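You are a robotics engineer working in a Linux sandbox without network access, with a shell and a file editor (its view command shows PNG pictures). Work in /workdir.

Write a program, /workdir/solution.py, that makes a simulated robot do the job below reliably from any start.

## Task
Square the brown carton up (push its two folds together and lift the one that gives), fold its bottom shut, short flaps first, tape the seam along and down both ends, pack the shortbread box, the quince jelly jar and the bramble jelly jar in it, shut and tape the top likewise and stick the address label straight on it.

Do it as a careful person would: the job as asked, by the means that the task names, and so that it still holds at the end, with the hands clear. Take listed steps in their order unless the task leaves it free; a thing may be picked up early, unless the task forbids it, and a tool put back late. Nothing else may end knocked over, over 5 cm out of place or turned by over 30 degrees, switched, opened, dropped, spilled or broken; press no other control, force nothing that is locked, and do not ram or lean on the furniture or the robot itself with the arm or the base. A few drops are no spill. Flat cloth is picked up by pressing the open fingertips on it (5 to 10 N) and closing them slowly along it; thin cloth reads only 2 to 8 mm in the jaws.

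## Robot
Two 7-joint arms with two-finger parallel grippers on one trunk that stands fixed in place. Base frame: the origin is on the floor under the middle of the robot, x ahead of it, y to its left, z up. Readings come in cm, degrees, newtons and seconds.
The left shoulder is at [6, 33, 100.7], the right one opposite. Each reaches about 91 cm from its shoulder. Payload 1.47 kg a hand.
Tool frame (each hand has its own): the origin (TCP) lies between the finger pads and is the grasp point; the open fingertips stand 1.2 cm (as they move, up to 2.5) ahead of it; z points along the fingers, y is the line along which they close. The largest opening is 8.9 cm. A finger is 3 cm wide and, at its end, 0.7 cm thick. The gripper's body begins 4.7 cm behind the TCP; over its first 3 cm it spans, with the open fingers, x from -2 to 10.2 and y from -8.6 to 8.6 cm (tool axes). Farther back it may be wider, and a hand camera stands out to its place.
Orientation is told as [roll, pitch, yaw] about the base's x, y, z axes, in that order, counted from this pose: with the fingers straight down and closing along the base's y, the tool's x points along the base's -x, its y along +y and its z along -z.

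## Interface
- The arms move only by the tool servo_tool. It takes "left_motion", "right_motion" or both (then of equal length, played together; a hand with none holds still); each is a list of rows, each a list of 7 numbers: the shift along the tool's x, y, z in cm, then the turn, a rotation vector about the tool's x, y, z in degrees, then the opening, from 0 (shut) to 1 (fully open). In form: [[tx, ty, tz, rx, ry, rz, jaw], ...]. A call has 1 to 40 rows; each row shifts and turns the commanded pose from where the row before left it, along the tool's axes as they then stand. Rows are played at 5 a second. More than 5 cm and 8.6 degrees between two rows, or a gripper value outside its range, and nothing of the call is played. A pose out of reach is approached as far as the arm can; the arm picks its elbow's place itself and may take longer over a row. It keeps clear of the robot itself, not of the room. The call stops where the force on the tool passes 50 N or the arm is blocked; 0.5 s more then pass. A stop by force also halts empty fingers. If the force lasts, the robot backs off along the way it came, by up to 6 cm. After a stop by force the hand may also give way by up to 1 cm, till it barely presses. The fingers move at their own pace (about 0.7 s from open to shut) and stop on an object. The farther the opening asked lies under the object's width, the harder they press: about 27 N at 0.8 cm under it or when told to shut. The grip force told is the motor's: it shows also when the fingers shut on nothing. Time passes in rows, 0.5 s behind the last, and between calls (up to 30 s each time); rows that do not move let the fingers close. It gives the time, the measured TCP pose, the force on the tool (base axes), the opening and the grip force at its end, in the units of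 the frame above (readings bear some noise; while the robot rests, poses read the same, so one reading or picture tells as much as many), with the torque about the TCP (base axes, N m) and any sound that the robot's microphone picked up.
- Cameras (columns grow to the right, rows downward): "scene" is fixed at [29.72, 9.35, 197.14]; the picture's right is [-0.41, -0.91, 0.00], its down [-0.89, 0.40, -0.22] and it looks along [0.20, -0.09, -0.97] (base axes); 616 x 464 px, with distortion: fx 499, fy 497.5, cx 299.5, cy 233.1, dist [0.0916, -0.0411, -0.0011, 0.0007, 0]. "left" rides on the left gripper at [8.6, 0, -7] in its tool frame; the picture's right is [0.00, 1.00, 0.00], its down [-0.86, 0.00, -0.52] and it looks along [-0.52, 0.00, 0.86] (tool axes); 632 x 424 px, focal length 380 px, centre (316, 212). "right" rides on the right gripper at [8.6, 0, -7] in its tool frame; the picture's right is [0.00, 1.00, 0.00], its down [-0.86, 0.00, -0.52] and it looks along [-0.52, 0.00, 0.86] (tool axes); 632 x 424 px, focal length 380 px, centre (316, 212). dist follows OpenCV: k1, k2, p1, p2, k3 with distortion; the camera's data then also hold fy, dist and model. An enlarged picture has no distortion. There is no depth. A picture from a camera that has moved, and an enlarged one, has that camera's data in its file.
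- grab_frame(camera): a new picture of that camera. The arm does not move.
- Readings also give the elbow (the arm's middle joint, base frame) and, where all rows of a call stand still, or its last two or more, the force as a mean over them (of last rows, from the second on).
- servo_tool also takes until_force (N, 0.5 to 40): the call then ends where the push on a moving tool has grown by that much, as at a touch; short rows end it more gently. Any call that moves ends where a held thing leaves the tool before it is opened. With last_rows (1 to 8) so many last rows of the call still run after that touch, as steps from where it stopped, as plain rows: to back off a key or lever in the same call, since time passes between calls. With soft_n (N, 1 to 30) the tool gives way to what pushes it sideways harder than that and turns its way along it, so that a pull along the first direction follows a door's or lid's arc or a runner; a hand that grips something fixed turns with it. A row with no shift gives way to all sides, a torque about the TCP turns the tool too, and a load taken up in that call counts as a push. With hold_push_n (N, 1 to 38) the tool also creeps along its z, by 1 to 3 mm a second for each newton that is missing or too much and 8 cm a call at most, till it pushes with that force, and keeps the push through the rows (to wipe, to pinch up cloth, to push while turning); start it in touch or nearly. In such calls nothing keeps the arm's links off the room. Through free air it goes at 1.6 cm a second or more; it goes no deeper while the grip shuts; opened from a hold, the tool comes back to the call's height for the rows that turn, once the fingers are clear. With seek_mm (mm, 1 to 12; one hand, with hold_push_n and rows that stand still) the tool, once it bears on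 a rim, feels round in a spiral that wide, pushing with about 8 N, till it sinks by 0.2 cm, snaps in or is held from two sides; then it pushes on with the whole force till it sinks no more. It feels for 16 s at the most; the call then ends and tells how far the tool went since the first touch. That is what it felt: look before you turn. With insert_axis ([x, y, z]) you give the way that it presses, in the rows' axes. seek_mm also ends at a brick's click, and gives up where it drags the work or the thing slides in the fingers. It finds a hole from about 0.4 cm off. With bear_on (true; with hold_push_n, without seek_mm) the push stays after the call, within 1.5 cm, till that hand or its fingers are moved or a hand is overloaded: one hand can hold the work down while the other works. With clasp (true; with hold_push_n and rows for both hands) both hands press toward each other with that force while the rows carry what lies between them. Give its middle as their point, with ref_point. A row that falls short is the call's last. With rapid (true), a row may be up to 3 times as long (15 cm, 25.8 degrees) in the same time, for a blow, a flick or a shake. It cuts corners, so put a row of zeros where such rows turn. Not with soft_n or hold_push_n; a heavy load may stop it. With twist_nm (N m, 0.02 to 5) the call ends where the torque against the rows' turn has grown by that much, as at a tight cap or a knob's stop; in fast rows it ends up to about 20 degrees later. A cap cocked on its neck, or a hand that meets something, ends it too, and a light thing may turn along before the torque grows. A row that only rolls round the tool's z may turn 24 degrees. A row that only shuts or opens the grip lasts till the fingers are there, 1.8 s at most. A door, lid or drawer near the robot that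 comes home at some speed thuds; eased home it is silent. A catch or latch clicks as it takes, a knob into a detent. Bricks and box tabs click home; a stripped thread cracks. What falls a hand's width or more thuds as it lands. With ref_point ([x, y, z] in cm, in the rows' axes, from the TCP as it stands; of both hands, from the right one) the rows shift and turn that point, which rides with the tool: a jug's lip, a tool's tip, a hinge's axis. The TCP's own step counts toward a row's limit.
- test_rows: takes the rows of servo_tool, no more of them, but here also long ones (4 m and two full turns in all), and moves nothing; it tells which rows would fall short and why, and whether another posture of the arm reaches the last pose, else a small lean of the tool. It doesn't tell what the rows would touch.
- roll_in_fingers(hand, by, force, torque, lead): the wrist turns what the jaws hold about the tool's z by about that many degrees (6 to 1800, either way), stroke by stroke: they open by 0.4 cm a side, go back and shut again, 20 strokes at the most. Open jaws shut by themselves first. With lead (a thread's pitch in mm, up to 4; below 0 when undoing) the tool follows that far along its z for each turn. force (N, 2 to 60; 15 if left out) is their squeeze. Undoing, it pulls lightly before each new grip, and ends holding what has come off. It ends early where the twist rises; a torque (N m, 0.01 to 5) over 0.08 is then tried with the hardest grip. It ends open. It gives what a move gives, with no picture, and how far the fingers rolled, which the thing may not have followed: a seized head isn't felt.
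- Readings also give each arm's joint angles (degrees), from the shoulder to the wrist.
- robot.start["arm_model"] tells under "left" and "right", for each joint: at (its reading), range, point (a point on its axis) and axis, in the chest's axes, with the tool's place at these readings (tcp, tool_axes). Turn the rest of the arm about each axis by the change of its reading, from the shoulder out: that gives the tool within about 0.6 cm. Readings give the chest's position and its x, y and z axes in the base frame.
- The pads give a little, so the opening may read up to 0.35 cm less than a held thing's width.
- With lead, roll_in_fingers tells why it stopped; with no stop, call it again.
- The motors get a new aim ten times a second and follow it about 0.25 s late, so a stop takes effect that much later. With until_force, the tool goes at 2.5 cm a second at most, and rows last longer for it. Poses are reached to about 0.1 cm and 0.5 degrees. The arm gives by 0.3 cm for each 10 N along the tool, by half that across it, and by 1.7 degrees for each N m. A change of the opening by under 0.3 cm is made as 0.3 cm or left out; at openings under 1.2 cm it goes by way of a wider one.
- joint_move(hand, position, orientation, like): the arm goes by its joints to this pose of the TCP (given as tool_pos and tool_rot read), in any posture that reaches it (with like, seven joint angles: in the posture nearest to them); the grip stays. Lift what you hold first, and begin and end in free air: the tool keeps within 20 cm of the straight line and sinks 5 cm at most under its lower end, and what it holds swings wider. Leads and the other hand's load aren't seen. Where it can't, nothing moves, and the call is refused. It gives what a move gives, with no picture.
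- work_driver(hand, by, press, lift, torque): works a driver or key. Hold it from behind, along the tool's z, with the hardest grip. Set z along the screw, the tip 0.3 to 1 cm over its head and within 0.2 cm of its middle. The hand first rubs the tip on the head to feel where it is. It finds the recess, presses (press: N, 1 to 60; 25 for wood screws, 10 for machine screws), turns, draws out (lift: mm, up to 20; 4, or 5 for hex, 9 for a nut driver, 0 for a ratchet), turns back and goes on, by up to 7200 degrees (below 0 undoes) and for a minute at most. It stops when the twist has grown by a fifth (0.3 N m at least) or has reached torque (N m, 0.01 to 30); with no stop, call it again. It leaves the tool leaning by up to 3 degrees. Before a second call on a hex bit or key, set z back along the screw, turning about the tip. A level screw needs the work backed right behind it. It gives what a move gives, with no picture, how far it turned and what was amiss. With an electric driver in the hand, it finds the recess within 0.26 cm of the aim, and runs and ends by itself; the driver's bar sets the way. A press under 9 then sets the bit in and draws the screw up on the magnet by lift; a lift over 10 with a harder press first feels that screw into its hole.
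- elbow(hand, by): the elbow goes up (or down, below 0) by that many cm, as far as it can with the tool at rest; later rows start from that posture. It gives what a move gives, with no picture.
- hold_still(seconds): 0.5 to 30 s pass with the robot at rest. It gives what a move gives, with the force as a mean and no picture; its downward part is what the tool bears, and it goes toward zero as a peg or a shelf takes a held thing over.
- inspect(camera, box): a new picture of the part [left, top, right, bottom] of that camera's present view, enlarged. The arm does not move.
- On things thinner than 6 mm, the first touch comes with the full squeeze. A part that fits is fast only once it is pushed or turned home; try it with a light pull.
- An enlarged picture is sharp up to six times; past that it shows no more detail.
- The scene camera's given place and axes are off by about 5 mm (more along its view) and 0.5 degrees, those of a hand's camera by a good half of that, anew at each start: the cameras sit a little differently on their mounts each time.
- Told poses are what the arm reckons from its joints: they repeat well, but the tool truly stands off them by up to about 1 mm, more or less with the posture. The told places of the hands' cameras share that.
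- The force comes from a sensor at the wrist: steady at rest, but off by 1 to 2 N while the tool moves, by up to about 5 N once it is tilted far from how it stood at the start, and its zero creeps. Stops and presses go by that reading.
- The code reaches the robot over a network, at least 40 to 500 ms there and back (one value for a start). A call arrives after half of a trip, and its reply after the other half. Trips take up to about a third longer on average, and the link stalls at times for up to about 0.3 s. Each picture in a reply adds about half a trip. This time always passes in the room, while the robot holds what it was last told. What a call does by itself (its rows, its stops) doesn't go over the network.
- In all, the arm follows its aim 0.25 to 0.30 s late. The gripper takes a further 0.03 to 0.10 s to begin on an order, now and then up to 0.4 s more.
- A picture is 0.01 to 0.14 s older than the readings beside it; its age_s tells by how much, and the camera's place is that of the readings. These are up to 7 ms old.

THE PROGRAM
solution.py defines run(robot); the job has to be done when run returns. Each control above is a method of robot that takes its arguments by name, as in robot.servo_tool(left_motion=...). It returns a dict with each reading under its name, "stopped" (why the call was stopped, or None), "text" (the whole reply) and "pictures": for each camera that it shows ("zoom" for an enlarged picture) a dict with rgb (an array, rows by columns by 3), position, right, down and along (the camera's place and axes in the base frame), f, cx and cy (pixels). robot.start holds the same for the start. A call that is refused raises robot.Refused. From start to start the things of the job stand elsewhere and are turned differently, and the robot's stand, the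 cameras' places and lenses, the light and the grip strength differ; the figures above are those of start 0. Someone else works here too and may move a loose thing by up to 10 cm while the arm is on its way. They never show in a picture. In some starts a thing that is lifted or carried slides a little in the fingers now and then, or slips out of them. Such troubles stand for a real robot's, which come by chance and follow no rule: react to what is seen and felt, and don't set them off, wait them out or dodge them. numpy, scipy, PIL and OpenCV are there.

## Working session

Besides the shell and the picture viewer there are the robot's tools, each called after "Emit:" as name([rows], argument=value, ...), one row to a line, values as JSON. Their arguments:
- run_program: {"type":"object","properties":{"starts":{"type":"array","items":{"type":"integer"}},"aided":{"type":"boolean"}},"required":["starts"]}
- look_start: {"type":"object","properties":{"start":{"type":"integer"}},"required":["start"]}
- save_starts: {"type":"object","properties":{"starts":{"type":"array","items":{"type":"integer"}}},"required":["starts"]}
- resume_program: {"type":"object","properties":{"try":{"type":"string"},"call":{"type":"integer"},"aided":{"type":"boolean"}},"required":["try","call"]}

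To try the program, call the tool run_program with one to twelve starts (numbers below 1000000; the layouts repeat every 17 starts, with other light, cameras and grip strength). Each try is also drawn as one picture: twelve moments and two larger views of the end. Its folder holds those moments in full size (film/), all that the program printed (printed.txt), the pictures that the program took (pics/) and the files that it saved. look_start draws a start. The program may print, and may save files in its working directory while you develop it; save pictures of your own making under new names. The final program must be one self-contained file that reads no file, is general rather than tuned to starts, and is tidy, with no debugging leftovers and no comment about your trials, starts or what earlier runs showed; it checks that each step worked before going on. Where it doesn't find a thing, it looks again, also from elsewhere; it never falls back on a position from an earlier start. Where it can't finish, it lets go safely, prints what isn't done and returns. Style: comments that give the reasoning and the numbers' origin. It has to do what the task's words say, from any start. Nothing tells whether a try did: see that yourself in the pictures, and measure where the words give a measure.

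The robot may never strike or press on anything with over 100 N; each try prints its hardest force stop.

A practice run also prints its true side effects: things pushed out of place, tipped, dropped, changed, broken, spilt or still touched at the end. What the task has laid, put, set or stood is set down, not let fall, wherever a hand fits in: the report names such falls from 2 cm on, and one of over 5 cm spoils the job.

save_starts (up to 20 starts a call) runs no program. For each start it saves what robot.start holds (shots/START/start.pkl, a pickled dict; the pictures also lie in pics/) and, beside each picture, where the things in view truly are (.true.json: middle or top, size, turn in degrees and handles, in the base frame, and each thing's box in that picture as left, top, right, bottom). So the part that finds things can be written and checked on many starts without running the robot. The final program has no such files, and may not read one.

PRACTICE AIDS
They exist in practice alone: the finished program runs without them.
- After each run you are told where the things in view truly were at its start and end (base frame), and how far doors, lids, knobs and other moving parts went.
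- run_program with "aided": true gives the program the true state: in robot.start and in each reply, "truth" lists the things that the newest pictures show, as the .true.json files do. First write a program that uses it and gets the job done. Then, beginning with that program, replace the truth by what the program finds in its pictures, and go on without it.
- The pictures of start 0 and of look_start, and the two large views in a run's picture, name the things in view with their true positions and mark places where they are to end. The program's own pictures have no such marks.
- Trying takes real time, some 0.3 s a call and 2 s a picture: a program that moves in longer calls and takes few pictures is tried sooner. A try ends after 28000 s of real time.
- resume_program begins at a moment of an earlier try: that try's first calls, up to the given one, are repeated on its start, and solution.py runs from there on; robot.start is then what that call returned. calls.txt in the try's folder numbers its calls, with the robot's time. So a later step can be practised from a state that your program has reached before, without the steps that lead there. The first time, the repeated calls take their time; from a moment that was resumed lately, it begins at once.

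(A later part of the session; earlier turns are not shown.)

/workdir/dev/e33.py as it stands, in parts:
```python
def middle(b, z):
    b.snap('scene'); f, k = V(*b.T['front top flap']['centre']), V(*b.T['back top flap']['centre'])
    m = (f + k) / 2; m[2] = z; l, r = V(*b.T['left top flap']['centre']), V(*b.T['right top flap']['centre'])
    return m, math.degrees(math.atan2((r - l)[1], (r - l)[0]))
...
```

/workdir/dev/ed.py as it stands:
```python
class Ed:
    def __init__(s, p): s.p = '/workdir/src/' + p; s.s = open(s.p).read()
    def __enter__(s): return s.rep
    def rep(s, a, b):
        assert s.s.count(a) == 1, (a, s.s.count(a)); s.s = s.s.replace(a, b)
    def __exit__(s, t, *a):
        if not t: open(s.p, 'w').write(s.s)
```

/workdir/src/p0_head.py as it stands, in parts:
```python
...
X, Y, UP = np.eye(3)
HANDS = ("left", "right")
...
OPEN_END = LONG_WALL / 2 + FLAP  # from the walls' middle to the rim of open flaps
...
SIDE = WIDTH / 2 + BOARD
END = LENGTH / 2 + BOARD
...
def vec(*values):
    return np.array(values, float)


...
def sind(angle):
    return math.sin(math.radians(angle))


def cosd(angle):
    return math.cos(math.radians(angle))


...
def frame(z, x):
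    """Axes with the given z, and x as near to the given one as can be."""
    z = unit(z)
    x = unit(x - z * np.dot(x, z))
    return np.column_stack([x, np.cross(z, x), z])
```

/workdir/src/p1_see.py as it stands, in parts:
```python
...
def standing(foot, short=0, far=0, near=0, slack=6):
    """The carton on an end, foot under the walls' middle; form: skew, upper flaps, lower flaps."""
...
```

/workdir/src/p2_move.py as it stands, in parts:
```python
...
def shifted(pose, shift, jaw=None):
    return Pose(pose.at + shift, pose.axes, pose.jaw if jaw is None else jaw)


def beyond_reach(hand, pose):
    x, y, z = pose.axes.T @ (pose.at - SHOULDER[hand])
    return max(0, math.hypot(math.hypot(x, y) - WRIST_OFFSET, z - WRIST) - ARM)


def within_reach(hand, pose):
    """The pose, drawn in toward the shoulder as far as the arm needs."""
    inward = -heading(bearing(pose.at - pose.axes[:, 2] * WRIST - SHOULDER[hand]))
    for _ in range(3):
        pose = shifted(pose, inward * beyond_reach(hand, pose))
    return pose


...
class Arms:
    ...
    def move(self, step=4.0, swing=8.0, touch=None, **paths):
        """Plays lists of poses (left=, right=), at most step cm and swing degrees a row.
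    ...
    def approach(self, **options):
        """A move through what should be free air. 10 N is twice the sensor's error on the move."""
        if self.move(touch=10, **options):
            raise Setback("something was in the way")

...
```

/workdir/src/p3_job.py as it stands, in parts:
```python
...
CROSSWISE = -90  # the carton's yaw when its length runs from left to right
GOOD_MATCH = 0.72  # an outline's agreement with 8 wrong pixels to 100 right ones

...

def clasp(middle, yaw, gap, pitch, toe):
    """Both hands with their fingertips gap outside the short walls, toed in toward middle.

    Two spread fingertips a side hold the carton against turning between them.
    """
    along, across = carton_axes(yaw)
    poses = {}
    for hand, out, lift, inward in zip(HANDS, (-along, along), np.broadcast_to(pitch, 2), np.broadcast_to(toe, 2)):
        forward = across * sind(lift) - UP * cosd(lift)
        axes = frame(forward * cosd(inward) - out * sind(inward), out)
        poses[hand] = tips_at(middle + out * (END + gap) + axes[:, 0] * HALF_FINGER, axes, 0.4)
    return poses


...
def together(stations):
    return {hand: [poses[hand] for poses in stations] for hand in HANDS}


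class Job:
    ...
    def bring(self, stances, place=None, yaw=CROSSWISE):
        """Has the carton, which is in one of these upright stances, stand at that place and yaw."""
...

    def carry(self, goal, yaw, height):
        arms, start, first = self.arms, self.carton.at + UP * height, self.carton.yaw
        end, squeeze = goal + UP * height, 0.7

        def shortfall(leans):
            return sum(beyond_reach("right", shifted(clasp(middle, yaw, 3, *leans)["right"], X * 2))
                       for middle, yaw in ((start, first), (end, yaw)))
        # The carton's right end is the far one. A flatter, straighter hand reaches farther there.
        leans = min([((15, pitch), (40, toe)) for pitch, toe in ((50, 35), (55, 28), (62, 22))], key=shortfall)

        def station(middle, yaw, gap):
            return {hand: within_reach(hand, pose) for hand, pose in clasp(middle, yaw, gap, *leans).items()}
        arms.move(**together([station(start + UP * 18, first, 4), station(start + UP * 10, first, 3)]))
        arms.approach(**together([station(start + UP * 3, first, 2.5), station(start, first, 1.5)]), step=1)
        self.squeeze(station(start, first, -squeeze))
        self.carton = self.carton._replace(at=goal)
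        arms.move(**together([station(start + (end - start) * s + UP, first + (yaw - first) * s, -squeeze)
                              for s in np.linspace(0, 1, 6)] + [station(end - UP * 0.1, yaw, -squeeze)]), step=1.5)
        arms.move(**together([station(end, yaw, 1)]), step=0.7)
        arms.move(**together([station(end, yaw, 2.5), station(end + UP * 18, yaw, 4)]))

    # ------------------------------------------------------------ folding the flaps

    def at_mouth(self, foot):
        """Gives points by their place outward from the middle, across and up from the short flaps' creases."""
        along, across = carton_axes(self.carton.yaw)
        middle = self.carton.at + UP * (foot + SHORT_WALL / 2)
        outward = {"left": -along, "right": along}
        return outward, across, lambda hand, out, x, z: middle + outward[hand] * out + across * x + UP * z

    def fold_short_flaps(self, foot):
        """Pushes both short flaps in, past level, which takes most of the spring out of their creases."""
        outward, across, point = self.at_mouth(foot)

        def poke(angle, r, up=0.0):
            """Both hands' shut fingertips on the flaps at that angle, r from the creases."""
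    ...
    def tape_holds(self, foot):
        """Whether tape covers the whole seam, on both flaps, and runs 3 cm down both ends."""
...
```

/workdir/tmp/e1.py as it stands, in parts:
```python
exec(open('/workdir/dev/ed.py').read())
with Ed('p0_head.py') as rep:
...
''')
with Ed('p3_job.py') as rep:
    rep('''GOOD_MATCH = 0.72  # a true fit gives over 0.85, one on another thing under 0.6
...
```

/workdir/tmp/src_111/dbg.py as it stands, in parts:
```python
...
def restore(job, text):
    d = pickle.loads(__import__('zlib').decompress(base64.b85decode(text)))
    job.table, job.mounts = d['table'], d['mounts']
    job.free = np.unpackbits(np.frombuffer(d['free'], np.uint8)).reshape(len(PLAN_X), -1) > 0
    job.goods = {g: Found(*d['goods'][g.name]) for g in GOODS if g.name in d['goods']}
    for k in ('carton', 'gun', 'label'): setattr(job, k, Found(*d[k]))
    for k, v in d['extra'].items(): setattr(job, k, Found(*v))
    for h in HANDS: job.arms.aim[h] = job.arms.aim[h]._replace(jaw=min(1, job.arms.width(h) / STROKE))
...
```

```bash
cd /workdir; cat > tmp/e2.py <<'EOF'
exec(open('/workdir/dev/ed.py').read())
s=open('/workdir/src/p3_job.py').read()
a=s.index('    def carry(self'); b=s.index('    # ------------------------------------------------------------ folding the flaps')
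new='''    def carry(self, goal, yaw, height):
        """Clasps the carton at that height and moves it to that place and yaw.

        If it has been knocked so far round that an end is out of reach, it is taken by its long
        walls instead, brought to the place and turned back a little. Its ends are then in reach.
        """
        arms, start, end, squeeze = self.arms, self.carton.at + UP * height, goal + UP * height, 0.7

        def plan(first, last, wall):
            """By how much the hands would fall short, with 2 cm to spare, and their poses on the way."""
            def pose(hand, lean, share, gap):
                return clasp(start + (end - start) * share, first + (last - first) * share, gap + wall - END, *lean)[hand]

            def shortfall(hand, lean):
                return sum(beyond_reach(hand, shifted(pose(hand, lean, share, 3), X * 2)) for share in (0, 1))
            leans = {hand: min(CLASP_LEANS[hand], key=lambda lean: shortfall(hand, lean)) for hand in HANDS}

            def station(share, up, gap):
                return {hand: within_reach(hand, shifted(pose(hand, leans[hand], share, gap), UP * up)) for hand in HANDS}
            return sum(shortfall(*choice) for choice in leans.items()), station
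        short, station = plan(self.carton.yaw, yaw, END)
        way_round = math.copysign(1, CROSSWISE - self.carton.yaw)
        other = plan(self.carton.yaw + 90 * way_round, self.carton.yaw + 105 * way_round, SIDE)
        if other[0] + 4 < short:  # 4 is less than the gap and the spare that were reckoned with
            station = other[1]
        arms.move(**together([station(0, 18, 4), station(0, 10, 3)]))
        arms.approach(**together([station(0, 3, 2.5), station(0, 0, 1.5)]), step=1)
        self.squeeze(station(0, 0, -squeeze))
        self.carton = self.carton._replace(at=goal)
        arms.move(**together([station(share, 1, -squeeze) for share in np.linspace(0, 1, 6)]
                             + [station(1, -0.1, -squeeze)]), step=1.5)
        arms.move(**together([station(1, 0, 1)]), step=0.7)
        arms.move(**together([station(1, 0, 2.5), station(1, 18, 4)]))

'''
s=s[:a]+new+s[b:]
open('/workdir/src/p3_job.py','w').write(s)
with Ed('p3_job.py') as rep:
    rep('''def clasp(middle, yaw, gap, pitch, toe):
    """Both hands with their fingertips gap outside the short walls, toed in toward middle.
''','''def clasp(middle, yaw, gap, pitch, toe):
    """Both hands with their fingertips gap outside the short walls, pitched up and toed in toward middle.
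''')
    rep('''    poses = {}
    for hand, out, lift, inward in zip(HANDS, (-along, along), np.broadcast_to(pitch, 2), np.broadcast_to(toe, 2)):
        forward = across * sind(lift) - UP * cosd(lift)
        axes = frame(forward * cosd(inward) - out * sind(inward), out)
''','''    forward, poses = across * sind(pitch) - UP * cosd(pitch), {}
    for hand, out in zip(HANDS, (-along, along)):
        axes = frame(forward * cosd(toe) - out * sind(toe), out)
''')
    rep('''GOOD_MATCH = 0.72 ''','''# Pitch and toe of a hand that carries the carton, best first; a flatter, straighter hand reaches
# farther. The left one begins steep, to keep off the goods.
FLAT_LEANS = (50, 35), (55, 28), (62, 22)
CLASP_LEANS = {"left": ((15, 40), *FLAT_LEANS), "right": FLAT_LEANS}
GOOD_MATCH = 0.72 ''')
EOF
python tmp/e2.py; awk 'length>120 {print FILENAME":"FNR": "length}' src/p*.py
cat > src/x13.py <<'EOF'
Job.work_y = lambda self, b: max(self.gun.at[1] + (10 if self.label.at[0] > 70 else 5) + b, -5)
def steps(self):
    restore(self, STATE[0]); SPY.n = 431
    self.carton = self.carton._replace(at=vec(68, 20, self.table))
    def go():
        self.bring((standing(OPEN_END, 86, 50, 50), standing(OPEN_END, 90, 90, 90, 3)))
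        log('tape', self.tape_holds(OPEN_END))
    return [('bring', go)]
Job.steps = steps
EOF
src/mk from=109:126:3 x13.py
```

```text
src/p3_job.py:703: 122
src/p3_job.py:710: 122
109_start126 call 171
```

Emit:
resume_program(try="109_start126", call=431)

```text
start 126: the program ran to its end; ended at 1021 s after 12 calls; force stops 0; side effects: none; picture: runs/112_start126/film.png
truly, at the start (base frame, cm): brown carton middle [61.8, 20.3, 74.2], turned -75.0 degrees; shortbread box middle [75.4, 40.4, 76.2], turned -26.0 degrees; brown carton inside top [58.0, 19.3, 80.3], turned -75.0 degrees; quince jelly jar middle [62.7, 39.0, 77.0], turned -6.0 degrees; bramble jelly jar middle [57.9, 55.7, 77.0], turned -175.0 degrees; address label middle [66.7, -32.0, 81.5], turned -125.0 degrees; brown carton back bottom flap middle [57.5, 6.8, 75.0], turned to 0.0 degrees (shut 90.0, open 0.0); brown carton back wall middle [64.9, 8.8, 75.0], turned to 178.0 degrees (shut 90.0, open 0.0); brown carton front bottom flap middle [54.4, 18.4, 74.2], turned to 0.0 degrees (shut 90.0, open 0.0); brown carton left bottom flap middle [53.6, 22.8, 74.8], turned to 0.0 degrees (shut 90.0, open 0.0); brown carton back top flap middle [72.3, 10.8, 75.0], turned to 0.0 degrees (shut 90.0, open 0.0); red tape gun middle [71.9, -13.8, 76.9], turned 5.0 degrees; brown carton left wall middle [60.6, 24.7, 74.8], turned to 2.0 degrees (shut 90.0, open 0.0); brown carton left top flap middle [67.6, 26.6, 74.8], turned to 0.0 degrees (shut 90.0, open 0.0); brown carton front top flap middle [69.2, 22.3, 74.2], turned to 0.0 degrees (shut 90.0, open 0.0)
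truly, at the end (base frame, cm): brown carton middle [11.3, -31.3, 11.2], turned 169.0 degrees; shortbread box middle [75.6, 50.3, 76.2], turned -25.0 degrees; quince jelly jar middle [65.6, 51.5, 77.0], turned -5.0 degrees; bramble jelly jar middle [57.9, 55.7, 77.0], turned -175.0 degrees; address label middle [66.7, -32.0, 81.5], turned -125.0 degrees; label stand middle [68.9, -33.5, 77.7], turned -125.0 degrees; red tape gun middle [86.1, -26.0, 76.9], turned 75.0 degrees
truly, parts that move: brown carton back bottom flap turns from 90 (shut) to 0 (open) degrees: 0 at the start, 0 to 0 on the way, 0 at the end; brown carton back wall turns from 90 (shut) to 0 (open) degrees: 178 at the start, 178 to 178 on the way, 178 at the end; brown carton front bottom flap turns from 90 (shut) to 0 (open) degrees: 0 at the start, 0 to 0 on the way, 0 at the end; brown carton left bottom flap turns from 90 (shut) to 0 (open) degrees: 0 at the start, 0 to 0 on the way, 0 at the end; brown carton back top flap turns from 90 (shut) to 0 (open) degrees: 0 at the start, 0 to 0 on the way, 0 at the end; brown carton left wall turns from 90 (shut) to 0 (open) degrees: 2 at the start, 2 to 2 on the way, 2 at the end; brown carton left top flap turns from 90 (shut) to 0 (open) degrees: 0 at the start, 0 to 0 on the way, 0 at the end; brown carton front top flap turns from 90 (shut) to 0 (open) degrees: 0 at the start, 0 to 0 on the way, 0 at the end
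Stopped, since the carton does not stand as it should. Not done: bring.
```

```bash
cd /workdir; cat > tmp/e3.py <<'EOF'
exec(open('/workdir/dev/ed.py').read())
with Ed('p3_job.py') as rep:
    rep('''                return clasp(start + (end - start) * share, first + (last - first) * share, gap + wall - END, *lean)[hand]
''','''                middle = start + (end - start) * share
                return clasp(middle, first + (last - first) * share, gap + wall - END, *lean)[hand]
''')
    rep('''                return {hand: within_reach(hand, shifted(pose(hand, leans[hand], share, gap), UP * up)) for hand in HANDS}
''','''                return {hand: within_reach(hand, shifted(pose(hand, lean, share, gap), UP * up))
                        for hand, lean in leans.items()}
''')
EOF
python tmp/e3.py
cat > src/x13.py <<'EOF'
def steps(self):
    restore(self, STATE[0]); SPY.n = STATE[1]
    stances = (standing(OPEN_END, 86, 50, 50), standing(OPEN_END, 90, 90, 90, 3))
    arms = self.arms
    def knock(x, y, yaw):
        sgn = 1 if yaw > -90 else -1
        self.bring(stances, vec(62, 8, self.table), -90 + 45 * sgn)
        a, b, f = self.carton.at + UP * 11.4, vec(x, y, self.table + 11.4), self.carton.yaw - 90 * sgn
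        def st(s, up, gap): return {h: within_reach(h, shifted(clasp(a + (b - a) * s, f + (yaw - 90 * sgn - f) * s, gap + SIDE - END, 55, 28)[h], UP * up)) for h in HANDS}
        arms.move(**together([st(0, 18, 4), st(0, 10, 3), st(0, 3, 2.5), st(0, 0, 1.5)]), step=2)
        self.squeeze(st(0, 0, -.7))
        arms.move(**together([st(s, 1, -.7) for s in np.linspace(0, 1, 6)] + [st(1, -.1, -.7), st(1, 0, 2), st(1, 18, 4)]), step=1)
        self.carton = self.carton._replace(at=vec(x, y, self.table)); self.views = []
    def go():
        for k in ((70, 18, -28), (69, 5, -155)):
            knock(*k); log('==== knocked', k)
            self.bring(stances); log('==== brought')
    return [('bring', go)]
Job.steps = steps
EOF
ls -d runs/105*; src/mk from=105:$(ls -d runs/105* | head -1 | sed 's/.*start//'):3 x13.py; src/sm 105 | cut -c1-150
```

```text
runs/105_start117
runs/105_start120
runs/105_start127
runs/105_start128
runs/105_start129
runs/105_start130
runs/105_start131
runs/105_start132
runs/105_start133
runs/105_start134
runs/105_start135
runs/105_start136
105_start117 call 168
117 (L15) 707 calls {'park': 2, 'place_flat': 1} | s0@23 the fingers missed the quince jelly jar [take:1070]; s3@233 out of reach; s3 snap; s6@480 the
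120 (L1) 631 calls {'park': 2, 'place_flat': 1} | s3@215 out of reach; s3 snap; s6@491 out of reach; s6 snap
127 (L8) 644 calls {'park': 4, 'place_flat': 1} | s3@229 out of reach; s3 snap; s6@504 out of reach; s6 snap
128 (L9) 636 calls {'park': 2, 'place_flat': 1} | s3@215 out of reach; s3 snap; s6@498 out of reach; s6 snap
129 (L10) 631 calls {'park': 2, 'place_flat': 1} | s3@213 out of reach; s3 snap; s6@493 out of reach; s6 snap
130 (L11) 642 calls {'park': 4, 'place_flat': 1} | s3@213 out of reach; s3 snap; s6@502 out of reach; s6 snap
131 (L12) 644 calls {'park': 4, 'place_flat': 1} | s3@231 out of reach; s3 snap; s6@504 out of reach; s6 snap
132 (L13) 651 calls {'park': 4, 'place_flat': 1} | s3@233 out of reach; s3 snap; s6@511 out of reach; s6 snap
133 (L14) 643 calls {'park': 4} | s3@214 out of reach; s3 snap; s6@496 out of reach; s6 snap
134 (L15) 640 calls {'park': 2, 'place_flat': 1} | s3@216 out of reach; s3 snap; s6@498 out of reach; s6 snap
135 (L16) 658 calls {'park': 4, 'place_flat': 1} | s3@228 out of reach; s3 snap; s6@513 out of reach; s6 snap
136 (L0) 632 calls {'park': 2, 'place_flat': 1} | s3@212 out of reach; s3 snap; s6@492 out of reach; s6 snap
```

```bash
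cd /workdir; src/mk from=105:136:3 x13.py
```

```text
105_start136 call 148
```

Emit:
resume_program(try="105_start136", call=148)

```text
start 136: the program ran to its end; ended at 620 s after 120 calls; force stops 0; side effects: none; picture: runs/113_start136/film.png
truly, at the start (base frame, cm): brown carton middle [69.4, 10.8, 74.2], turned -93.0 degrees; shortbread box middle [64.6, 41.2, 76.2], turned -163.0 degrees; brown carton inside top [65.5, 11.0, 80.3], turned -93.0 degrees; quince jelly jar middle [55.6, 31.9, 77.0], turned -65.0 degrees; bramble jelly jar middle [71.6, 27.9, 77.0], turned -4.0 degrees; address label middle [62.9, -43.2, 81.5], turned -75.0 degrees; brown carton right bottom flap middle [61.4, -5.4, 74.4], turned to -0.0 degrees (shut 90.0, open 0.0); brown carton back bottom flap middle [61.3, -0.9, 75.0], turned to 0.0 degrees (shut 90.0, open 0.0); brown carton left bottom flap middle [62.4, 15.6, 74.8], turned to 0.0 degrees (shut 90.0, open 0.0)
truly, at the end (base frame, cm): brown carton middle [55.2, 5.2, 84.6], turned -89.0 degrees; shortbread box middle [64.6, 41.2, 76.2], turned -163.0 degrees; brown carton inside top [61.4, 5.2, 88.6], turned -89.0 degrees; bramble jelly jar middle [71.6, 27.9, 77.0], turned -4.0 degrees; address label middle [62.9, -43.2, 81.5], turned -75.0 degrees; brown carton left bottom flap middle [61.3, 12.8, 89.0], turned to 85.9 degrees (shut 90.0, open 0.0); brown carton left wall middle [61.3, 15.9, 84.6], turned to 89.8 degrees (shut 90.0, open 0.0); brown carton front bottom flap middle [57.5, 5.2, 91.3], turned to 46.9 degrees (shut 90.0, open 0.0); brown carton back bottom flap middle [65.3, 5.3, 91.2], turned to 48.9 degrees (shut 90.0, open 0.0); brown carton left top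 flap middle [61.3, 15.9, 77.4], turned to 0.0 degrees (shut 90.0, open 0.0); label stand middle [65.5, -42.5, 77.7], turned -75.0 degrees; brown carton right bottom flap middle [61.5, -2.4, 89.0], turned to 86.2 degrees (shut 90.0, open 0.0); brown carton right wall middle [61.6, -5.5, 84.6], turned to 89.8 degrees (shut 90.0, open 0.0); brown carton back wall middle [67.6, 5.3, 84.6], turned to 90.2 degrees (shut 90.0, open 0.0); red tape gun middle [71.9, -23.8, 76.9], turned 5.0 degrees; brown carton front top flap middle [55.3, 5.2, 77.0], turned to 0.7 degrees (shut 90.0, open 0.0)
truly, parts that move: brown carton right bottom flap turns from 90 (shut) to 0 (open) degrees: -0 at the start, -0 to 114 on the way, 86.2 at the end; brown carton back bottom flap turns from 90 (shut) to 0 (open) degrees: 0 at the start, 0 to 91.4 on the way, 48.9 at the end; brown carton left bottom flap turns from 90 (shut) to 0 (open) degrees: 0 at the start, 0 to 114.4 on the way, 85.9 at the end; brown carton left wall turns from 90 (shut) to 0 (open) degrees: 2 at the start, 2 to 135 on the way, 89.8 at the end; brown carton front bottom flap turns from 90 (shut) to 0 (open) degrees: 0 at the start, 0 to 90.5 on the way, 46.9 at the end; brown carton left top flap turns from 90 (shut) to 0 (open) degrees: 0 at the start, 0 to 0 on the way, 0 at the end; brown carton front top flap turns from 90 (shut) to 0 (open) degrees: 0 at the start, -0.6 to 6.3 on the way, 0.7 at the end; brown carton back wall turns from 90 (shut) to 0 (open) degrees: 178 at the start, 45 to 178 on the way, 90.2 at the end
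The carton is packed, taped and labelled.
```

```bash
cd /workdir; grep -E "====|!!|squeeze|out of reach|FIT card lv10.*m(0.9|1)" runs/113_start136/log.txt | cut -c1-170 | awk '/FIT/{last=$0; next} {if(last)print last; last=""; print}'
```

```text
   FIT card lv10.6 [90, 50, 86] -> [60.41, 4.55] -88.9 [89.0, 49.0, 86.0, 54.0, 86.0, 1.0, 0.0, 0.0, 0.0] m0.92
157 [354] squeeze:1306 L 60.1,18.1,86.2 F -0,8,0 w3.6 j 5,19,0,119,63,43,42 R 59.9,-8.9,86.2 F 2,-6,0 w3.6 j 10,18,12,123,135,23,-37
   FIT card lv10.6 [90, 50, 86] -> [62.01, 7.92] -45.0 [90.0, 47.0, 87.0, 51.0, 87.0, 1.0, 1.0, 1.0, 0.0] m0.93
171 [387] squeeze:1306 L 67.4,15.3,86.5 F 7,7,1 w3.6 j -8,36,11,99,70,55,-18 R 55.2,2.7,86.2 F -7,-4,2 w3.6 j -65,-76,107,119,41,14,157
==== knocked (70, 18, -28)
184 [423] squeeze:1306 L 73.5,26.5,86.3 F 5,8,2 w3.6 j -16,43,9,87,65,58,-4 R 65.6,10.4,86.0 F -4,-5,2 w3.6 j 77,57,-48,102,5,-14,159
   FIT card lv10.6 [90, 50, 86] -> [61.36, 5.36] -42.4 [90.0, 47.0, 87.0, 51.0, 87.0, -0.0, 0.0, 1.0, 0.0] m0.91
199 [459] squeeze:1306 L 51.4,14.2,86.3 F -8,8,5 w3.6 j 13,8,11,129,167,-2,-12 R 70.7,-4.7,86.2 F 8,-5,0 w3.6 j -0,51,15,76,56,58,1
   FIT card lv10.6 [90, 50, 86] -> [61.58, 5.26] -90.2 [90.0, 49.0, 86.0, 51.0, 86.0, 1.0, 0.0, 0.0, 0.0] m0.91
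==== brought
   FIT card lv10.6 [90, 50, 86] -> [61.58, 5.26] -90.2 [90.0, 49.0, 86.0, 51.0, 86.0, 1.0, 0.0, 0.0, 0.0] m0.91
214 [494] squeeze:1306 L 60.7,18.7,86.1 F -0,9,1 w3.6 j 5,15,4,129,120,31,-28 R 60.9,-8.2,86.1 F 2,-7,-0 w3.5 j 17,20,5,121,137,22,-36
   FIT card lv10.6 [90, 90, 90] -> [62.08, 7.83] -135.5 [90.0, 91.0, 90.0, 92.0, 90.0, 1.0, 0.0, 1.0, 0.0] m0.90
228 [526] squeeze:1306 L 55.2,13.2,86.2 F -6,5,1 w3.6 j -75,-53,114,144,29,-18,152 R 67.3,0.5,86.3 F 6,-4,0 w3.6 j 4,41,19,94,74,38,-12
==== knocked (69, 5, -155)
241 [562] squeeze:1306 L 65.0,13.0,86.2 F -6,7,3 w3.6 j 8,24,11,115,73,16,60 R 72.2,-3.5,86.3 F 5,-5,-0 w3.6 j 3,44,18,89,76,34,-1
   FIT card lv10.6 [90, 90, 90] -> [61.45, 5.27] -139.0 [90.0, 92.0, 90.0, 91.0, 90.0, 1.0, 0.0, 1.0, 1.0] m0.90
256 [596] squeeze:1306 L 71.0,15.1,86.4 F 10,8,0 w3.6 j -7,50,10,74,55,70,-3 R 51.2,-2.9,86.1 F -9,-5,3 w3.6 j -60,-62,112,136,46,-3,153
259 [602] carry:1361 L 60.6,22.7,104.2 F -0,0,0 w3.6 j -12,-7,14,129,82,35,14 R 60.7,-11.9,101.6 F 1,2,-1 w3.5 j -174,-12,175,120,-85,-35,175 right hand out of reach, app
   FIT card lv10.6 [90, 50, 86] -> [61.46, 5.19] -89.0 [90.0, 48.0, 86.0, 51.0, 86.0, 1.0, -0.0, 0.0, 0.0] m0.91
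==== brought
===== end 268
```

View /workdir/runs/113_start136/film.png

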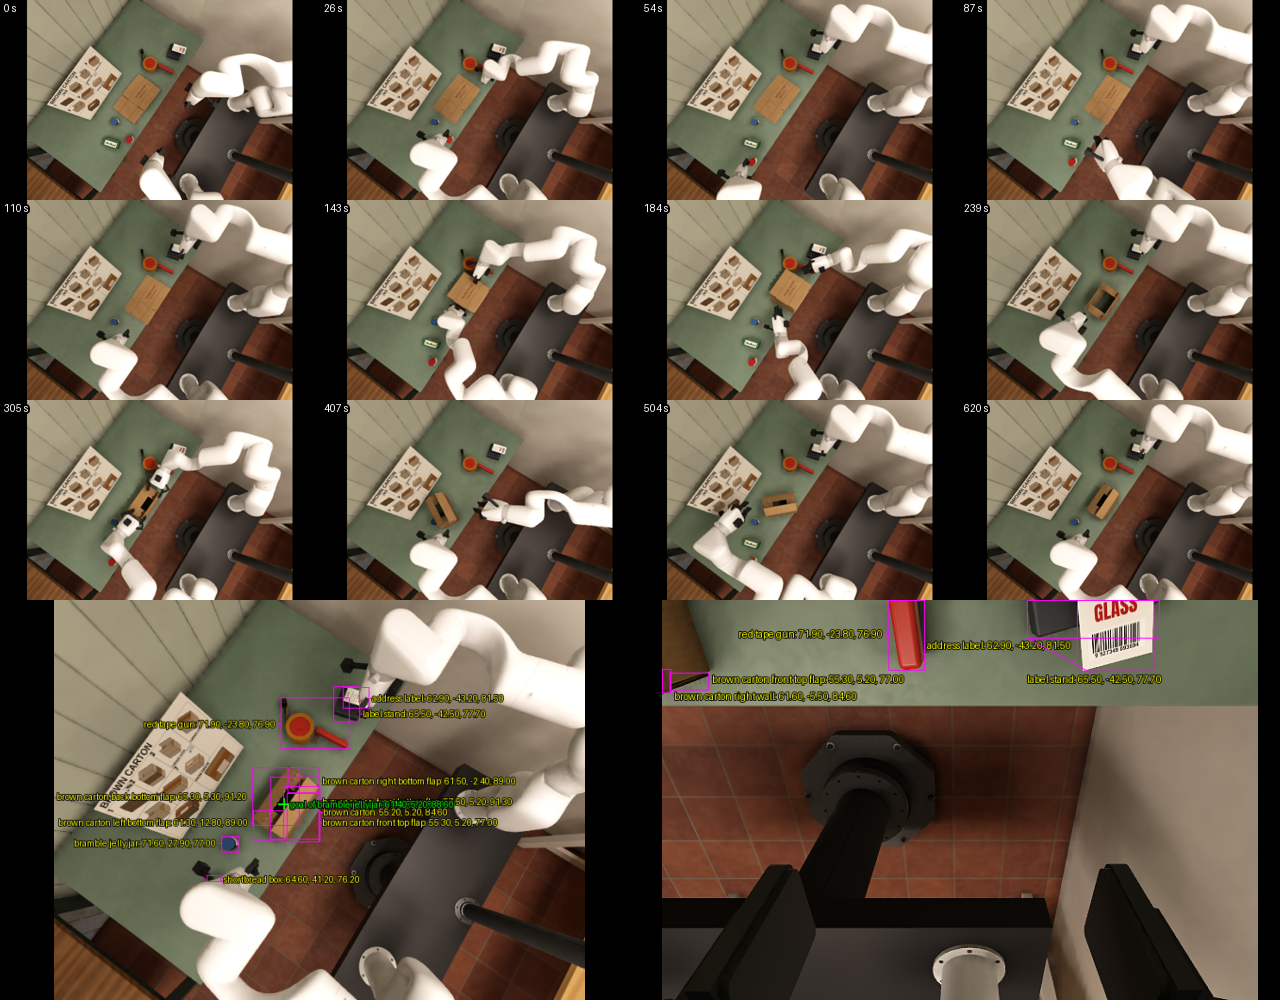

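```bash
cd /workdir; src/mk
```

```text
(no output)
```

Emit:
run_program(starts=[200,201,202,203,204,205,206,207,208,209,210,211])

```text
start 200: the program ran to its end; ended at 1432 s after 646 calls; force stops 0; side effects: none; picture: runs/114_start200/film.png
truly, at the start (base frame, cm): brown carton middle [69.0, 15.5, 74.2], turned -103.0 degrees; shortbread box middle [78.0, 35.6, 76.2], turned 115.0 degrees; brown carton inside top [65.2, 16.4, 80.3], turned -103.0 degrees; quince jelly jar middle [63.5, 36.3, 77.0], turned 1.0 degrees; bramble jelly jar middle [57.3, 51.8, 77.0], turned -129.0 degrees; address label middle [61.2, -36.4, 81.5], turned -59.0 degrees; brown carton right bottom flap middle [58.3, 1.1, 74.4], turned to -0.0 degrees (shut 90.0, open 0.0); brown carton back bottom flap middle [58.9, 5.6, 75.0], turned to 0.0 degrees (shut 90.0, open 0.0); brown carton left bottom flap middle [63.0, 21.6, 74.8], turned to 0.0 degrees (shut 90.0, open 0.0); brown carton right wall middle [65.3, -0.6, 74.4], turned to 2.0 degrees (shut 90.0, open 0.0); brown carton front bottom flap middle [61.6, 17.2, 74.2], turned to 0.0 degrees (shut 90.0, open 0.0); brown carton back wall middle [66.4, 3.9, 75.0], turned to 178.0 degrees (shut 90.0, open 0.0); brown carton left wall middle [70.0, 19.9, 74.8], turned to 2.0 degrees (shut 90.0, open 0.0); brown carton right top flap middle [72.4, -2.2, 74.4], turned to -0.0 degrees (shut 90.0, open 0.0); red tape gun middle [71.9, -18.8, 76.9], turned 5.0 degrees; brown carton back top flap middle [73.8, 2.2, 75.0], turned to 0.0 degrees (shut 90.0, open 0.0)
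truly, at the end (base frame, cm): brown carton middle [67.8, 9.7, 78.7], turned -90.0 degrees; address label middle [58.7, 9.3, 83.5], turned 0.0 degrees; brown carton left top flap middle [61.6, 17.2, 82.9], turned to 89.7 degrees (shut 90.0, open 0.0); brown carton left wall middle [61.6, 20.3, 78.7], turned to 89.7 degrees (shut 90.0, open 0.0); label stand middle [63.5, -35.0, 77.7], turned -59.0 degrees; brown carton back top flap middle [58.5, 9.6, 83.3], turned to 90.1 degrees (shut 90.0, open 0.0); brown carton front top flap middle [64.7, 9.7, 83.3], turned to 90.1 degrees (shut 90.0, open 0.0); brown carton back wall middle [55.4, 9.6, 78.7], turned to 90.3 degrees (shut 90.0, open 0.0); red tape gun middle [71.3, -17.8, 76.9], turned 6.0 degrees; brown carton right top flap middle [61.6, 2.0, 82.9], turned to 89.7 degrees (shut 90.0, open 0.0); brown carton right wall middle [61.6, -1.1, 78.7], turned to 89.7 degrees (shut 90.0, open 0.0)
truly, parts that move: brown carton right bottom flap turns from 90 (shut) to 0 (open) degrees: -0 at the start, -0 to 113.5 on the way, 89.6 at the end; brown carton back bottom flap turns from 90 (shut) to 0 (open) degrees: 0 at the start, 0 to 91.8 on the way, 90 at the end; brown carton left bottom flap turns from 90 (shut) to 0 (open) degrees: 0 at the start, 0 to 114.6 on the way, 89.6 at the end; brown carton right wall turns from 90 (shut) to 0 (open) degrees: 2 at the start, 2 to 90.1 on the way, 89.7 at the end; brown carton front bottom flap turns from 90 (shut) to 0 (open) degrees: 0 at the start, 0 to 90.5 on the way, 90 at the end; brown carton back wall turns from 90 (shut) to 0 (open) degrees: 178 at the start, 45 to 178 on the way, 90.3 at the end; brown carton left wall turns from 90 (shut) to 0 (open) degrees: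 2 at the start, 2 to 135 on the way, 89.7 at the end; brown carton right top flap turns from 90 (shut) to 0 (open) degrees: -0 at the start, -1.5 to 113.8 on the way, 89.7 at the end
The carton is packed, taped and labelled.

start 201: the program ran to its end; ended at 1378 s after 684 calls; force stops 0; side effects: none; picture: runs/114_start201/film.png
truly, at the start (base frame, cm): brown carton middle [62.9, -3.2, 74.2], turned -96.0 degrees; shortbread box middle [78.1, 17.1, 76.2], turned 78.0 degrees; brown carton inside top [59.0, -2.8, 80.3], turned -96.0 degrees; quince jelly jar middle [58.7, 18.5, 77.0], turned -88.0 degrees; bramble jelly jar middle [56.5, 30.4, 77.0], turned 97.0 degrees; address label middle [73.0, -49.1, 81.5], turned -88.0 degrees; brown carton left bottom flap middle [56.2, 2.1, 74.8], turned to 0.0 degrees (shut 90.0, open 0.0); brown carton left wall middle [63.4, 1.3, 74.8], turned to 2.0 degrees (shut 90.0, open 0.0); brown carton front bottom flap middle [55.3, -2.3, 74.2], turned to 0.0 degrees (shut 90.0, open 0.0); brown carton left top flap middle [70.6, 0.5, 74.8], turned to 0.0 degrees (shut 90.0, open 0.0); brown carton back bottom flap middle [54.0, -14.3, 75.0], turned to 0.0 degrees (shut 90.0, open 0.0); brown carton front top flap middle [70.5, -4.0, 74.2], turned to 0.0 degrees (shut 90.0, open 0.0); brown carton back wall middle [61.6, -15.1, 75.0], turned to 178.0 degrees (shut 90.0, open 0.0); brown carton back top flap middle [69.2, -16.0, 75.0], turned to 0.0 degrees (shut 90.0, open 0.0); leaflet middle [97.3, 8.9, 87.3], turned -97.0 degrees
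truly, at the end (base frame, cm): brown carton middle [67.9, -5.0, 78.7], turned -90.0 degrees; address label middle [58.8, -5.4, 83.5], turned 0.0 degrees; brown carton right top flap middle [61.7, -12.6, 82.9], turned to 89.8 degrees (shut 90.0, open 0.0); brown carton right wall middle [61.6, -15.7, 78.7], turned to 89.7 degrees (shut 90.0, open 0.0); brown carton back top flap middle [58.6, -5.0, 83.3], turned to 90.1 degrees (shut 90.0, open 0.0); red tape gun middle [72.1, -34.0, 76.9], turned 4.0 degrees; brown carton front top flap middle [64.8, -5.0, 83.3], turned to 90.1 degrees (shut 90.0, open 0.0); brown carton left top flap middle [61.8, 2.6, 82.9], turned to 89.8 degrees (shut 90.0, open 0.0); brown carton back wall middle [55.5, -5.0, 78.7], turned to 90.3 degrees (shut 90.0, open 0.0); brown carton left wall middle [61.8, 5.7, 78.7], turned to 89.7 degrees (shut 90.0, open 0.0); label stand middle [75.7, -49.1, 77.7], turned -88.0 degrees
truly, parts that move: brown carton left bottom flap turns from 90 (shut) to 0 (open) degrees: 0 at the start, 0 to 113.5 on the way, 89.6 at the end; brown carton left wall turns from 90 (shut) to 0 (open) degrees: 2 at the start, 2 to 135 on the way, 89.7 at the end; brown carton front bottom flap turns from 90 (shut) to 0 (open) degrees: 0 at the start, 0 to 90.5 on the way, 90 at the end; brown carton left top flap turns from 90 (shut) to 0 (open) degrees: 0 at the start, -2.8 to 114.2 on the way, 89.8 at the end; brown carton back bottom flap turns from 90 (shut) to 0 (open) degrees: 0 at the start, 0 to 91 on the way, 90 at the end; brown carton front top flap turns from 90 (shut) to 0 (open) degrees: 0 at the start, 0 to 91.9 on the way, 90.1 at the end; brown carton back wall turns from 90 (shut) to 0 (open)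 degrees: 178 at the start, 45 to 178 on the way, 90.3 at the end; brown carton back top flap turns from 90 (shut) to 0 (open) degrees: 0 at the start, -6.2 to 90.5 on the way, 90.1 at the end
The carton is packed, taped and labelled.

start 202: the program ran to its end; ended at 1396 s after 642 calls; force stops 0; side effects: none; picture: runs/114_start202/film.png
truly, at the start (base frame, cm): brown carton middle [69.1, 20.0, 74.2], turned -120.0 degrees; shortbread box middle [74.0, 40.6, 76.2], turned 155.0 degrees; brown carton inside top [65.7, 22.0, 80.3], turned -120.0 degrees; quince jelly jar middle [59.2, 42.4, 77.0], turned -111.0 degrees; bramble jelly jar middle [63.5, 53.9, 77.0], turned 61.0 degrees; address label middle [73.9, -29.9, 81.5], turned -111.0 degrees; brown carton right bottom flap middle [54.6, 9.3, 74.4], turned to -0.0 degrees (shut 90.0, open 0.0); brown carton back bottom flap middle [56.5, 13.4, 75.0], turned to 0.0 degrees (shut 90.0, open 0.0); brown carton right wall middle [60.9, 5.7, 74.4], turned to 2.0 degrees (shut 90.0, open 0.0); brown carton back wall middle [63.2, 9.6, 75.0], turned to 178.0 degrees (shut 90.0, open 0.0); brown carton right top flap middle [67.2, 2.1, 74.4], turned to -0.0 degrees (shut 90.0, open 0.0); brown carton back top flap middle [69.8, 5.8, 75.0], turned to 0.0 degrees (shut 90.0, open 0.0); brown carton left bottom flap middle [65.1, 27.5, 74.8], turned to 0.0 degrees (shut 90.0, open 0.0); brown carton front bottom flap middle [62.5, 23.8, 74.2], turned to 0.0 degrees (shut 90.0, open 0.0); red tape gun middle [71.9, -13.8, 76.9], turned 5.0 degrees; brown carton front top flap middle [75.8, 16.2, 74.2], turned to 0.0 degrees (shut 90.0, open 0.0)
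truly, at the end (base frame, cm): brown carton middle [67.7, 14.9, 78.7], turned -90.0 degrees; address label middle [58.6, 14.5, 83.5], turned 0.0 degrees; brown carton left top flap middle [61.5, 22.5, 82.9], turned to 89.8 degrees (shut 90.0, open 0.0); brown carton back top flap middle [58.4, 14.9, 83.3], turned to 90.2 degrees (shut 90.0, open 0.0); brown carton left wall middle [61.5, 25.6, 78.7], turned to 89.8 degrees (shut 90.0, open 0.0); brown carton front top flap middle [64.6, 14.9, 83.3], turned to 90.1 degrees (shut 90.0, open 0.0); brown carton back wall middle [55.3, 14.9, 78.7], turned to 90.2 degrees (shut 90.0, open 0.0); brown carton right top flap middle [61.5, 7.3, 82.9], turned to 89.8 degrees (shut 90.0, open 0.0); label stand middle [76.4, -30.9, 77.7], turned -111.0 degrees; brown carton right wall middle [61.5, 4.2, 78.7], turned to 89.8 degrees (shut 90.0, open 0.0); red tape gun middle [72.1, -13.6, 76.9], turned 5.0 degrees
truly, parts that move: brown carton right bottom flap turns from 90 (shut) to 0 (open) degrees: -0 at the start, -0 to 113.4 on the way, 89.6 at the end; brown carton back bottom flap turns from 90 (shut) to 0 (open) degrees: 0 at the start, 0 to 91.5 on the way, 90 at the end; brown carton right wall turns from 90 (shut) to 0 (open) degrees: 2 at the start, 2 to 90.1 on the way, 89.8 at the end; brown carton back wall turns from 90 (shut) to 0 (open) degrees: 178 at the start, 45 to 178 on the way, 90.2 at the end; brown carton right top flap turns from 90 (shut) to 0 (open) degrees: -0 at the start, -1.1 to 113.6 on the way, 89.8 at the end; brown carton back top flap turns from 90 (shut) to 0 (open) degrees: 0 at the start, -0.5 to 90.4 on the way, 90.2 at the end; brown carton left bottom flap turns from 90 (shut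) to 0 (open) degrees: 0 at the start, 0 to 114.7 on the way, 89.6 at the end; brown carton front bottom flap turns from 90 (shut) to 0 (open) degrees: 0 at the start, 0 to 90.5 on the way, 90 at the end
The carton is packed, taped and labelled.

start 203: the program ran to its end; ended at 1445 s after 658 calls; force stops 0; side effects: none; picture: runs/114_start203/film.png
truly, at the start (base frame, cm): brown carton middle [64.0, -14.7, 74.2], turned -119.0 degrees; shortbread box middle [64.9, 14.6, 76.2], turned -12.0 degrees; brown carton inside top [60.5, -12.8, 80.3], turned -119.0 degrees; quince jelly jar middle [68.5, 5.4, 77.0], turned -150.0 degrees; bramble jelly jar middle [69.6, 27.0, 77.0], turned -109.0 degrees; address label middle [59.7, -60.7, 81.5], turned -87.0 degrees; brown carton right bottom flap middle [49.6, -25.5, 74.4], turned to -0.0 degrees (shut 90.0, open 0.0); brown carton back bottom flap middle [51.5, -21.4, 75.0], turned to 0.0 degrees (shut 90.0, open 0.0); brown carton back wall middle [58.1, -25.2, 75.0], turned to 178.0 degrees (shut 90.0, open 0.0); brown carton back top flap middle [64.7, -28.9, 75.0], turned to 0.0 degrees (shut 90.0, open 0.0); brown carton front bottom flap middle [57.3, -11.0, 74.2], turned to 0.0 degrees (shut 90.0, open 0.0); brown carton left bottom flap middle [59.9, -7.2, 74.8], turned to 0.0 degrees (shut 90.0, open 0.0); brown carton left wall middle [66.2, -10.8, 74.8], turned to 2.0 degrees (shut 90.0, open 0.0); brown carton front top flap middle [70.6, -18.5, 74.2], turned to 0.0 degrees (shut 90.0, open 0.0); brown carton left top flap middle [72.5, -14.3, 74.8], turned to 0.0 degrees (shut 90.0, open 0.0); red tape gun middle [71.9, -43.8, 76.9], turned 5.0 degrees
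truly, at the end (base frame, cm): brown carton middle [67.8, -5.1, 78.7], turned -90.0 degrees; address label middle [58.6, -5.5, 83.5], turned 0.0 degrees; brown carton right top flap middle [61.5, -12.6, 82.9], turned to 89.7 degrees (shut 90.0, open 0.0); brown carton right wall middle [61.5, -15.7, 78.7], turned to 89.8 degrees (shut 90.0, open 0.0); brown carton back top flap middle [58.5, -5.0, 83.3], turned to 90.1 degrees (shut 90.0, open 0.0); brown carton front top flap middle [64.7, -5.0, 83.3], turned to 90.1 degrees (shut 90.0, open 0.0); red tape gun middle [71.9, -43.8, 76.9], turned 5.0 degrees; brown carton left top flap middle [61.6, 2.6, 82.9], turned to 89.7 degrees (shut 90.0, open 0.0); brown carton back wall middle [55.4, -5.0, 78.7], turned to 90.2 degrees (shut 90.0, open 0.0); brown carton left wall middle [61.6, 5.7, 78.7], turned to 89.8 degrees (shut 90.0, open 0.0); label stand middle [62.4, -60.6, 77.7], turned -87.0 degrees
truly, parts that move: brown carton right bottom flap turns from 90 (shut) to 0 (open) degrees: -0 at the start, -0 to 114.6 on the way, 89.6 at the end; brown carton back bottom flap turns from 90 (shut) to 0 (open) degrees: 0 at the start, 0 to 91.8 on the way, 90 at the end; brown carton back wall turns from 90 (shut) to 0 (open) degrees: 178 at the start, 45 to 178 on the way, 90.2 at the end; brown carton back top flap turns from 90 (shut) to 0 (open) degrees: 0 at the start, -6.2 to 90.5 on the way, 90.1 at the end; brown carton front bottom flap turns from 90 (shut) to 0 (open) degrees: 0 at the start, 0 to 90.5 on the way, 90 at the end; brown carton left bottom flap turns from 90 (shut) to 0 (open) degrees: 0 at the start, 0 to 113.6 on the way, 89.6 at the end; brown carton left wall turns from 90 (shut) to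 0 (open) degrees: 2 at the start, 2 to 135 on the way, 89.8 at the end; brown carton front top flap turns from 90 (shut) to 0 (open) degrees: 0 at the start, -0.5 to 91.9 on the way, 90.1 at the end
The carton is packed, taped and labelled.

start 204: the program ran to its end; ended at 1394 s after 634 calls; force stops 0; side effects: none; picture: runs/114_start204/film.png
truly, at the start (base frame, cm): brown carton middle [69.4, 10.8, 74.2], turned -93.0 degrees; shortbread box middle [64.6, 41.2, 76.2], turned -163.0 degrees; brown carton inside top [65.5, 11.0, 80.3], turned -93.0 degrees; quince jelly jar middle [55.6, 31.9, 77.0], turned -65.0 degrees; bramble jelly jar middle [71.6, 27.9, 77.0], turned -4.0 degrees; address label middle [62.9, -43.2, 81.5], turned -75.0 degrees; brown carton right bottom flap middle [61.4, -5.4, 74.4], turned to -0.0 degrees (shut 90.0, open 0.0); brown carton back bottom flap middle [61.3, -0.9, 75.0], turned to 0.0 degrees (shut 90.0, open 0.0); brown carton back wall middle [68.9, -1.2, 75.0], turned to 178.0 degrees (shut 90.0, open 0.0); brown carton front bottom flap middle [61.8, 11.1, 74.2], turned to 0.0 degrees (shut 90.0, open 0.0); brown carton left bottom flap middle [62.4, 15.6, 74.8], turned to 0.0 degrees (shut 90.0, open 0.0); red tape gun middle [71.9, -23.8, 76.9], turned 5.0 degrees; brown carton back top flap middle [76.5, -1.5, 75.0], turned to 0.0 degrees (shut 90.0, open 0.0); brown carton left wall middle [69.6, 15.3, 74.8], turned to 2.0 degrees (shut 90.0, open 0.0); label stand middle [65.5, -42.5, 77.7], turned -75.0 degrees; brown carton front top flap middle [77.0, 10.4, 74.2], turned to 0.0 degrees (shut 90.0, open 0.0)
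truly, at the end (base frame, cm): brown carton middle [67.8, 4.9, 78.7], turned -90.0 degrees; address label middle [58.6, 4.6, 83.5], turned 0.0 degrees; brown carton left top flap middle [61.6, 12.5, 82.9], turned to 89.7 degrees (shut 90.0, open 0.0); brown carton left wall middle [61.6, 15.5, 78.7], turned to 89.7 degrees (shut 90.0, open 0.0); label stand middle [65.5, -42.5, 77.7], turned -75.0 degrees; brown carton back top flap middle [58.5, 4.8, 83.3], turned to 90.1 degrees (shut 90.0, open 0.0); brown carton front top flap middle [64.7, 4.9, 83.3], turned to 90.1 degrees (shut 90.0, open 0.0); red tape gun middle [72.5, -23.8, 76.9], turned 4.0 degrees; brown carton right top flap middle [61.6, -2.8, 82.9], turned to 89.7 degrees (shut 90.0, open 0.0); brown carton right wall middle [61.6, -5.8, 78.7], turned to 89.7 degrees (shut 90.0, open 0.0); brown carton back wall middle [55.4, 4.8, 78.7], turned to 90.3 degrees (shut 90.0, open 0.0)
truly, parts that move: brown carton right bottom flap turns from 90 (shut) to 0 (open) degrees: -0 at the start, -0 to 113.8 on the way, 89.6 at the end; brown carton back bottom flap turns from 90 (shut) to 0 (open) degrees: 0 at the start, 0 to 91 on the way, 90 at the end; brown carton back wall turns from 90 (shut) to 0 (open) degrees: 178 at the start, 45 to 178 on the way, 90.3 at the end; brown carton front bottom flap turns from 90 (shut) to 0 (open) degrees: 0 at the start, 0 to 90.5 on the way, 90 at the end; brown carton left bottom flap turns from 90 (shut) to 0 (open) degrees: 0 at the start, 0 to 114 on the way, 89.6 at the end; brown carton back top flap turns from 90 (shut) to 0 (open) degrees: 0 at the start, -5.2 to 90.5 on the way, 90.1 at the end; brown carton left wall turns from 90 (shut) to 0 (open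) degrees: 2 at the start, 2 to 135 on the way, 89.7 at the end; brown carton front top flap turns from 90 (shut) to 0 (open) degrees: 0 at the start, 0 to 91.8 on the way, 90.1 at the end
The carton is packed, taped and labelled.

start 205: the program ran to its end; ended at 1311 s after 647 calls; force stops 0; side effects: none; picture: runs/114_start205/film.png
truly, at the start (base frame, cm): brown carton middle [61.6, 18.0, 74.2], turned -82.0 degrees; shortbread box middle [65.6, 47.2, 76.2], turned 8.0 degrees; brown carton inside top [57.7, 17.4, 80.3], turned -82.0 degrees; quince jelly jar middle [61.3, 36.7, 77.0], turned 139.0 degrees; bramble jelly jar middle [77.8, 28.8, 77.0], turned 150.0 degrees; address label middle [61.9, -36.2, 81.5], turned -78.0 degrees; brown carton left bottom flap middle [53.8, 21.4, 74.8], turned to 0.0 degrees (shut 90.0, open 0.0); brown carton left wall middle [60.9, 22.4, 74.8], turned to 2.0 degrees (shut 90.0, open 0.0); brown carton front bottom flap middle [54.0, 16.9, 74.2], turned to 0.0 degrees (shut 90.0, open 0.0); brown carton back bottom flap middle [55.7, 5.0, 75.0], turned to 0.0 degrees (shut 90.0, open 0.0); brown carton left top flap middle [68.1, 23.4, 74.8], turned to 0.0 degrees (shut 90.0, open 0.0); brown carton front top flap middle [69.1, 19.0, 74.2], turned to 0.0 degrees (shut 90.0, open 0.0); brown carton back wall middle [63.2, 6.1, 75.0], turned to 178.0 degrees (shut 90.0, open 0.0)
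truly, at the end (base frame, cm): brown carton middle [68.0, 9.7, 78.7], turned -90.0 degrees; address label middle [58.8, 9.4, 83.5], turned 0.0 degrees; brown carton left top flap middle [61.9, 17.3, 82.9], turned to 89.7 degrees (shut 90.0, open 0.0); brown carton left wall middle [61.9, 20.4, 78.7], turned to 89.8 degrees (shut 90.0, open 0.0); label stand middle [64.5, -35.6, 77.7], turned -78.0 degrees; brown carton back top flap middle [58.7, 9.7, 83.3], turned to 90.1 degrees (shut 90.0, open 0.0); brown carton front top flap middle [64.9, 9.7, 83.3], turned to 90.1 degrees (shut 90.0, open 0.0); brown carton back wall middle [55.6, 9.7, 78.7], turned to 90.2 degrees (shut 90.0, open 0.0); red tape gun middle [72.0, -18.8, 76.9], turned 5.0 degrees; brown carton right top flap middle [61.8, 2.1, 82.9], turned to 89.7 degrees (shut 90.0, open 0.0); brown carton right wall middle [61.7, -1.0, 78.7], turned to 89.8 degrees (shut 90.0, open 0.0)
truly, parts that move: brown carton left bottom flap turns from 90 (shut) to 0 (open) degrees: 0 at the start, 0 to 114.7 on the way, 89.6 at the end; brown carton left wall turns from 90 (shut) to 0 (open) degrees: 2 at the start, 2 to 135 on the way, 89.8 at the end; brown carton front bottom flap turns from 90 (shut) to 0 (open) degrees: 0 at the start, 0 to 90.5 on the way, 90 at the end; brown carton back bottom flap turns from 90 (shut) to 0 (open) degrees: 0 at the start, 0 to 91.5 on the way, 90 at the end; brown carton left top flap turns from 90 (shut) to 0 (open) degrees: 0 at the start, -2.7 to 114.1 on the way, 89.7 at the end; brown carton front top flap turns from 90 (shut) to 0 (open) degrees: 0 at the start, -0.9 to 92 on the way, 90.1 at the end; brown carton back wall turns from 90 (shut) to 0 (open) degrees: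 178 at the start, 45 to 178 on the way, 90.2 at the end; brown carton back top flap turns from 90 (shut) to 0 (open) degrees: 0 at the start, -1.4 to 90.5 on the way, 90.1 at the end
The carton is packed, taped and labelled.

start 206: the program ran to its end; ended at 1345 s after 633 calls; force stops 0; side effects: none; picture: runs/114_start206/film.png
truly, at the start (base frame, cm): brown carton middle [59.8, 9.5, 74.2], turned -94.0 degrees; shortbread box middle [62.1, 31.8, 76.2], turned -88.0 degrees; brown carton inside top [55.9, 9.8, 80.3], turned -94.0 degrees; quince jelly jar middle [70.6, 38.7, 77.0], turned -37.0 degrees; bramble jelly jar middle [71.6, 25.7, 77.0], turned 85.0 degrees; address label middle [65.9, -41.1, 81.5], turned -65.0 degrees; brown carton back bottom flap middle [51.3, -1.9, 75.0], turned to 0.0 degrees (shut 90.0, open 0.0); brown carton left bottom flap middle [52.9, 14.6, 74.8], turned to 0.0 degrees (shut 90.0, open 0.0); brown carton back wall middle [58.9, -2.4, 75.0], turned to 178.0 degrees (shut 90.0, open 0.0); brown carton front bottom flap middle [52.2, 10.1, 74.2], turned to 0.0 degrees (shut 90.0, open 0.0); brown carton left wall middle [60.2, 14.0, 74.8], turned to 2.0 degrees (shut 90.0, open 0.0); brown carton back top flap middle [66.5, -3.0, 75.0], turned to 0.0 degrees (shut 90.0, open 0.0)
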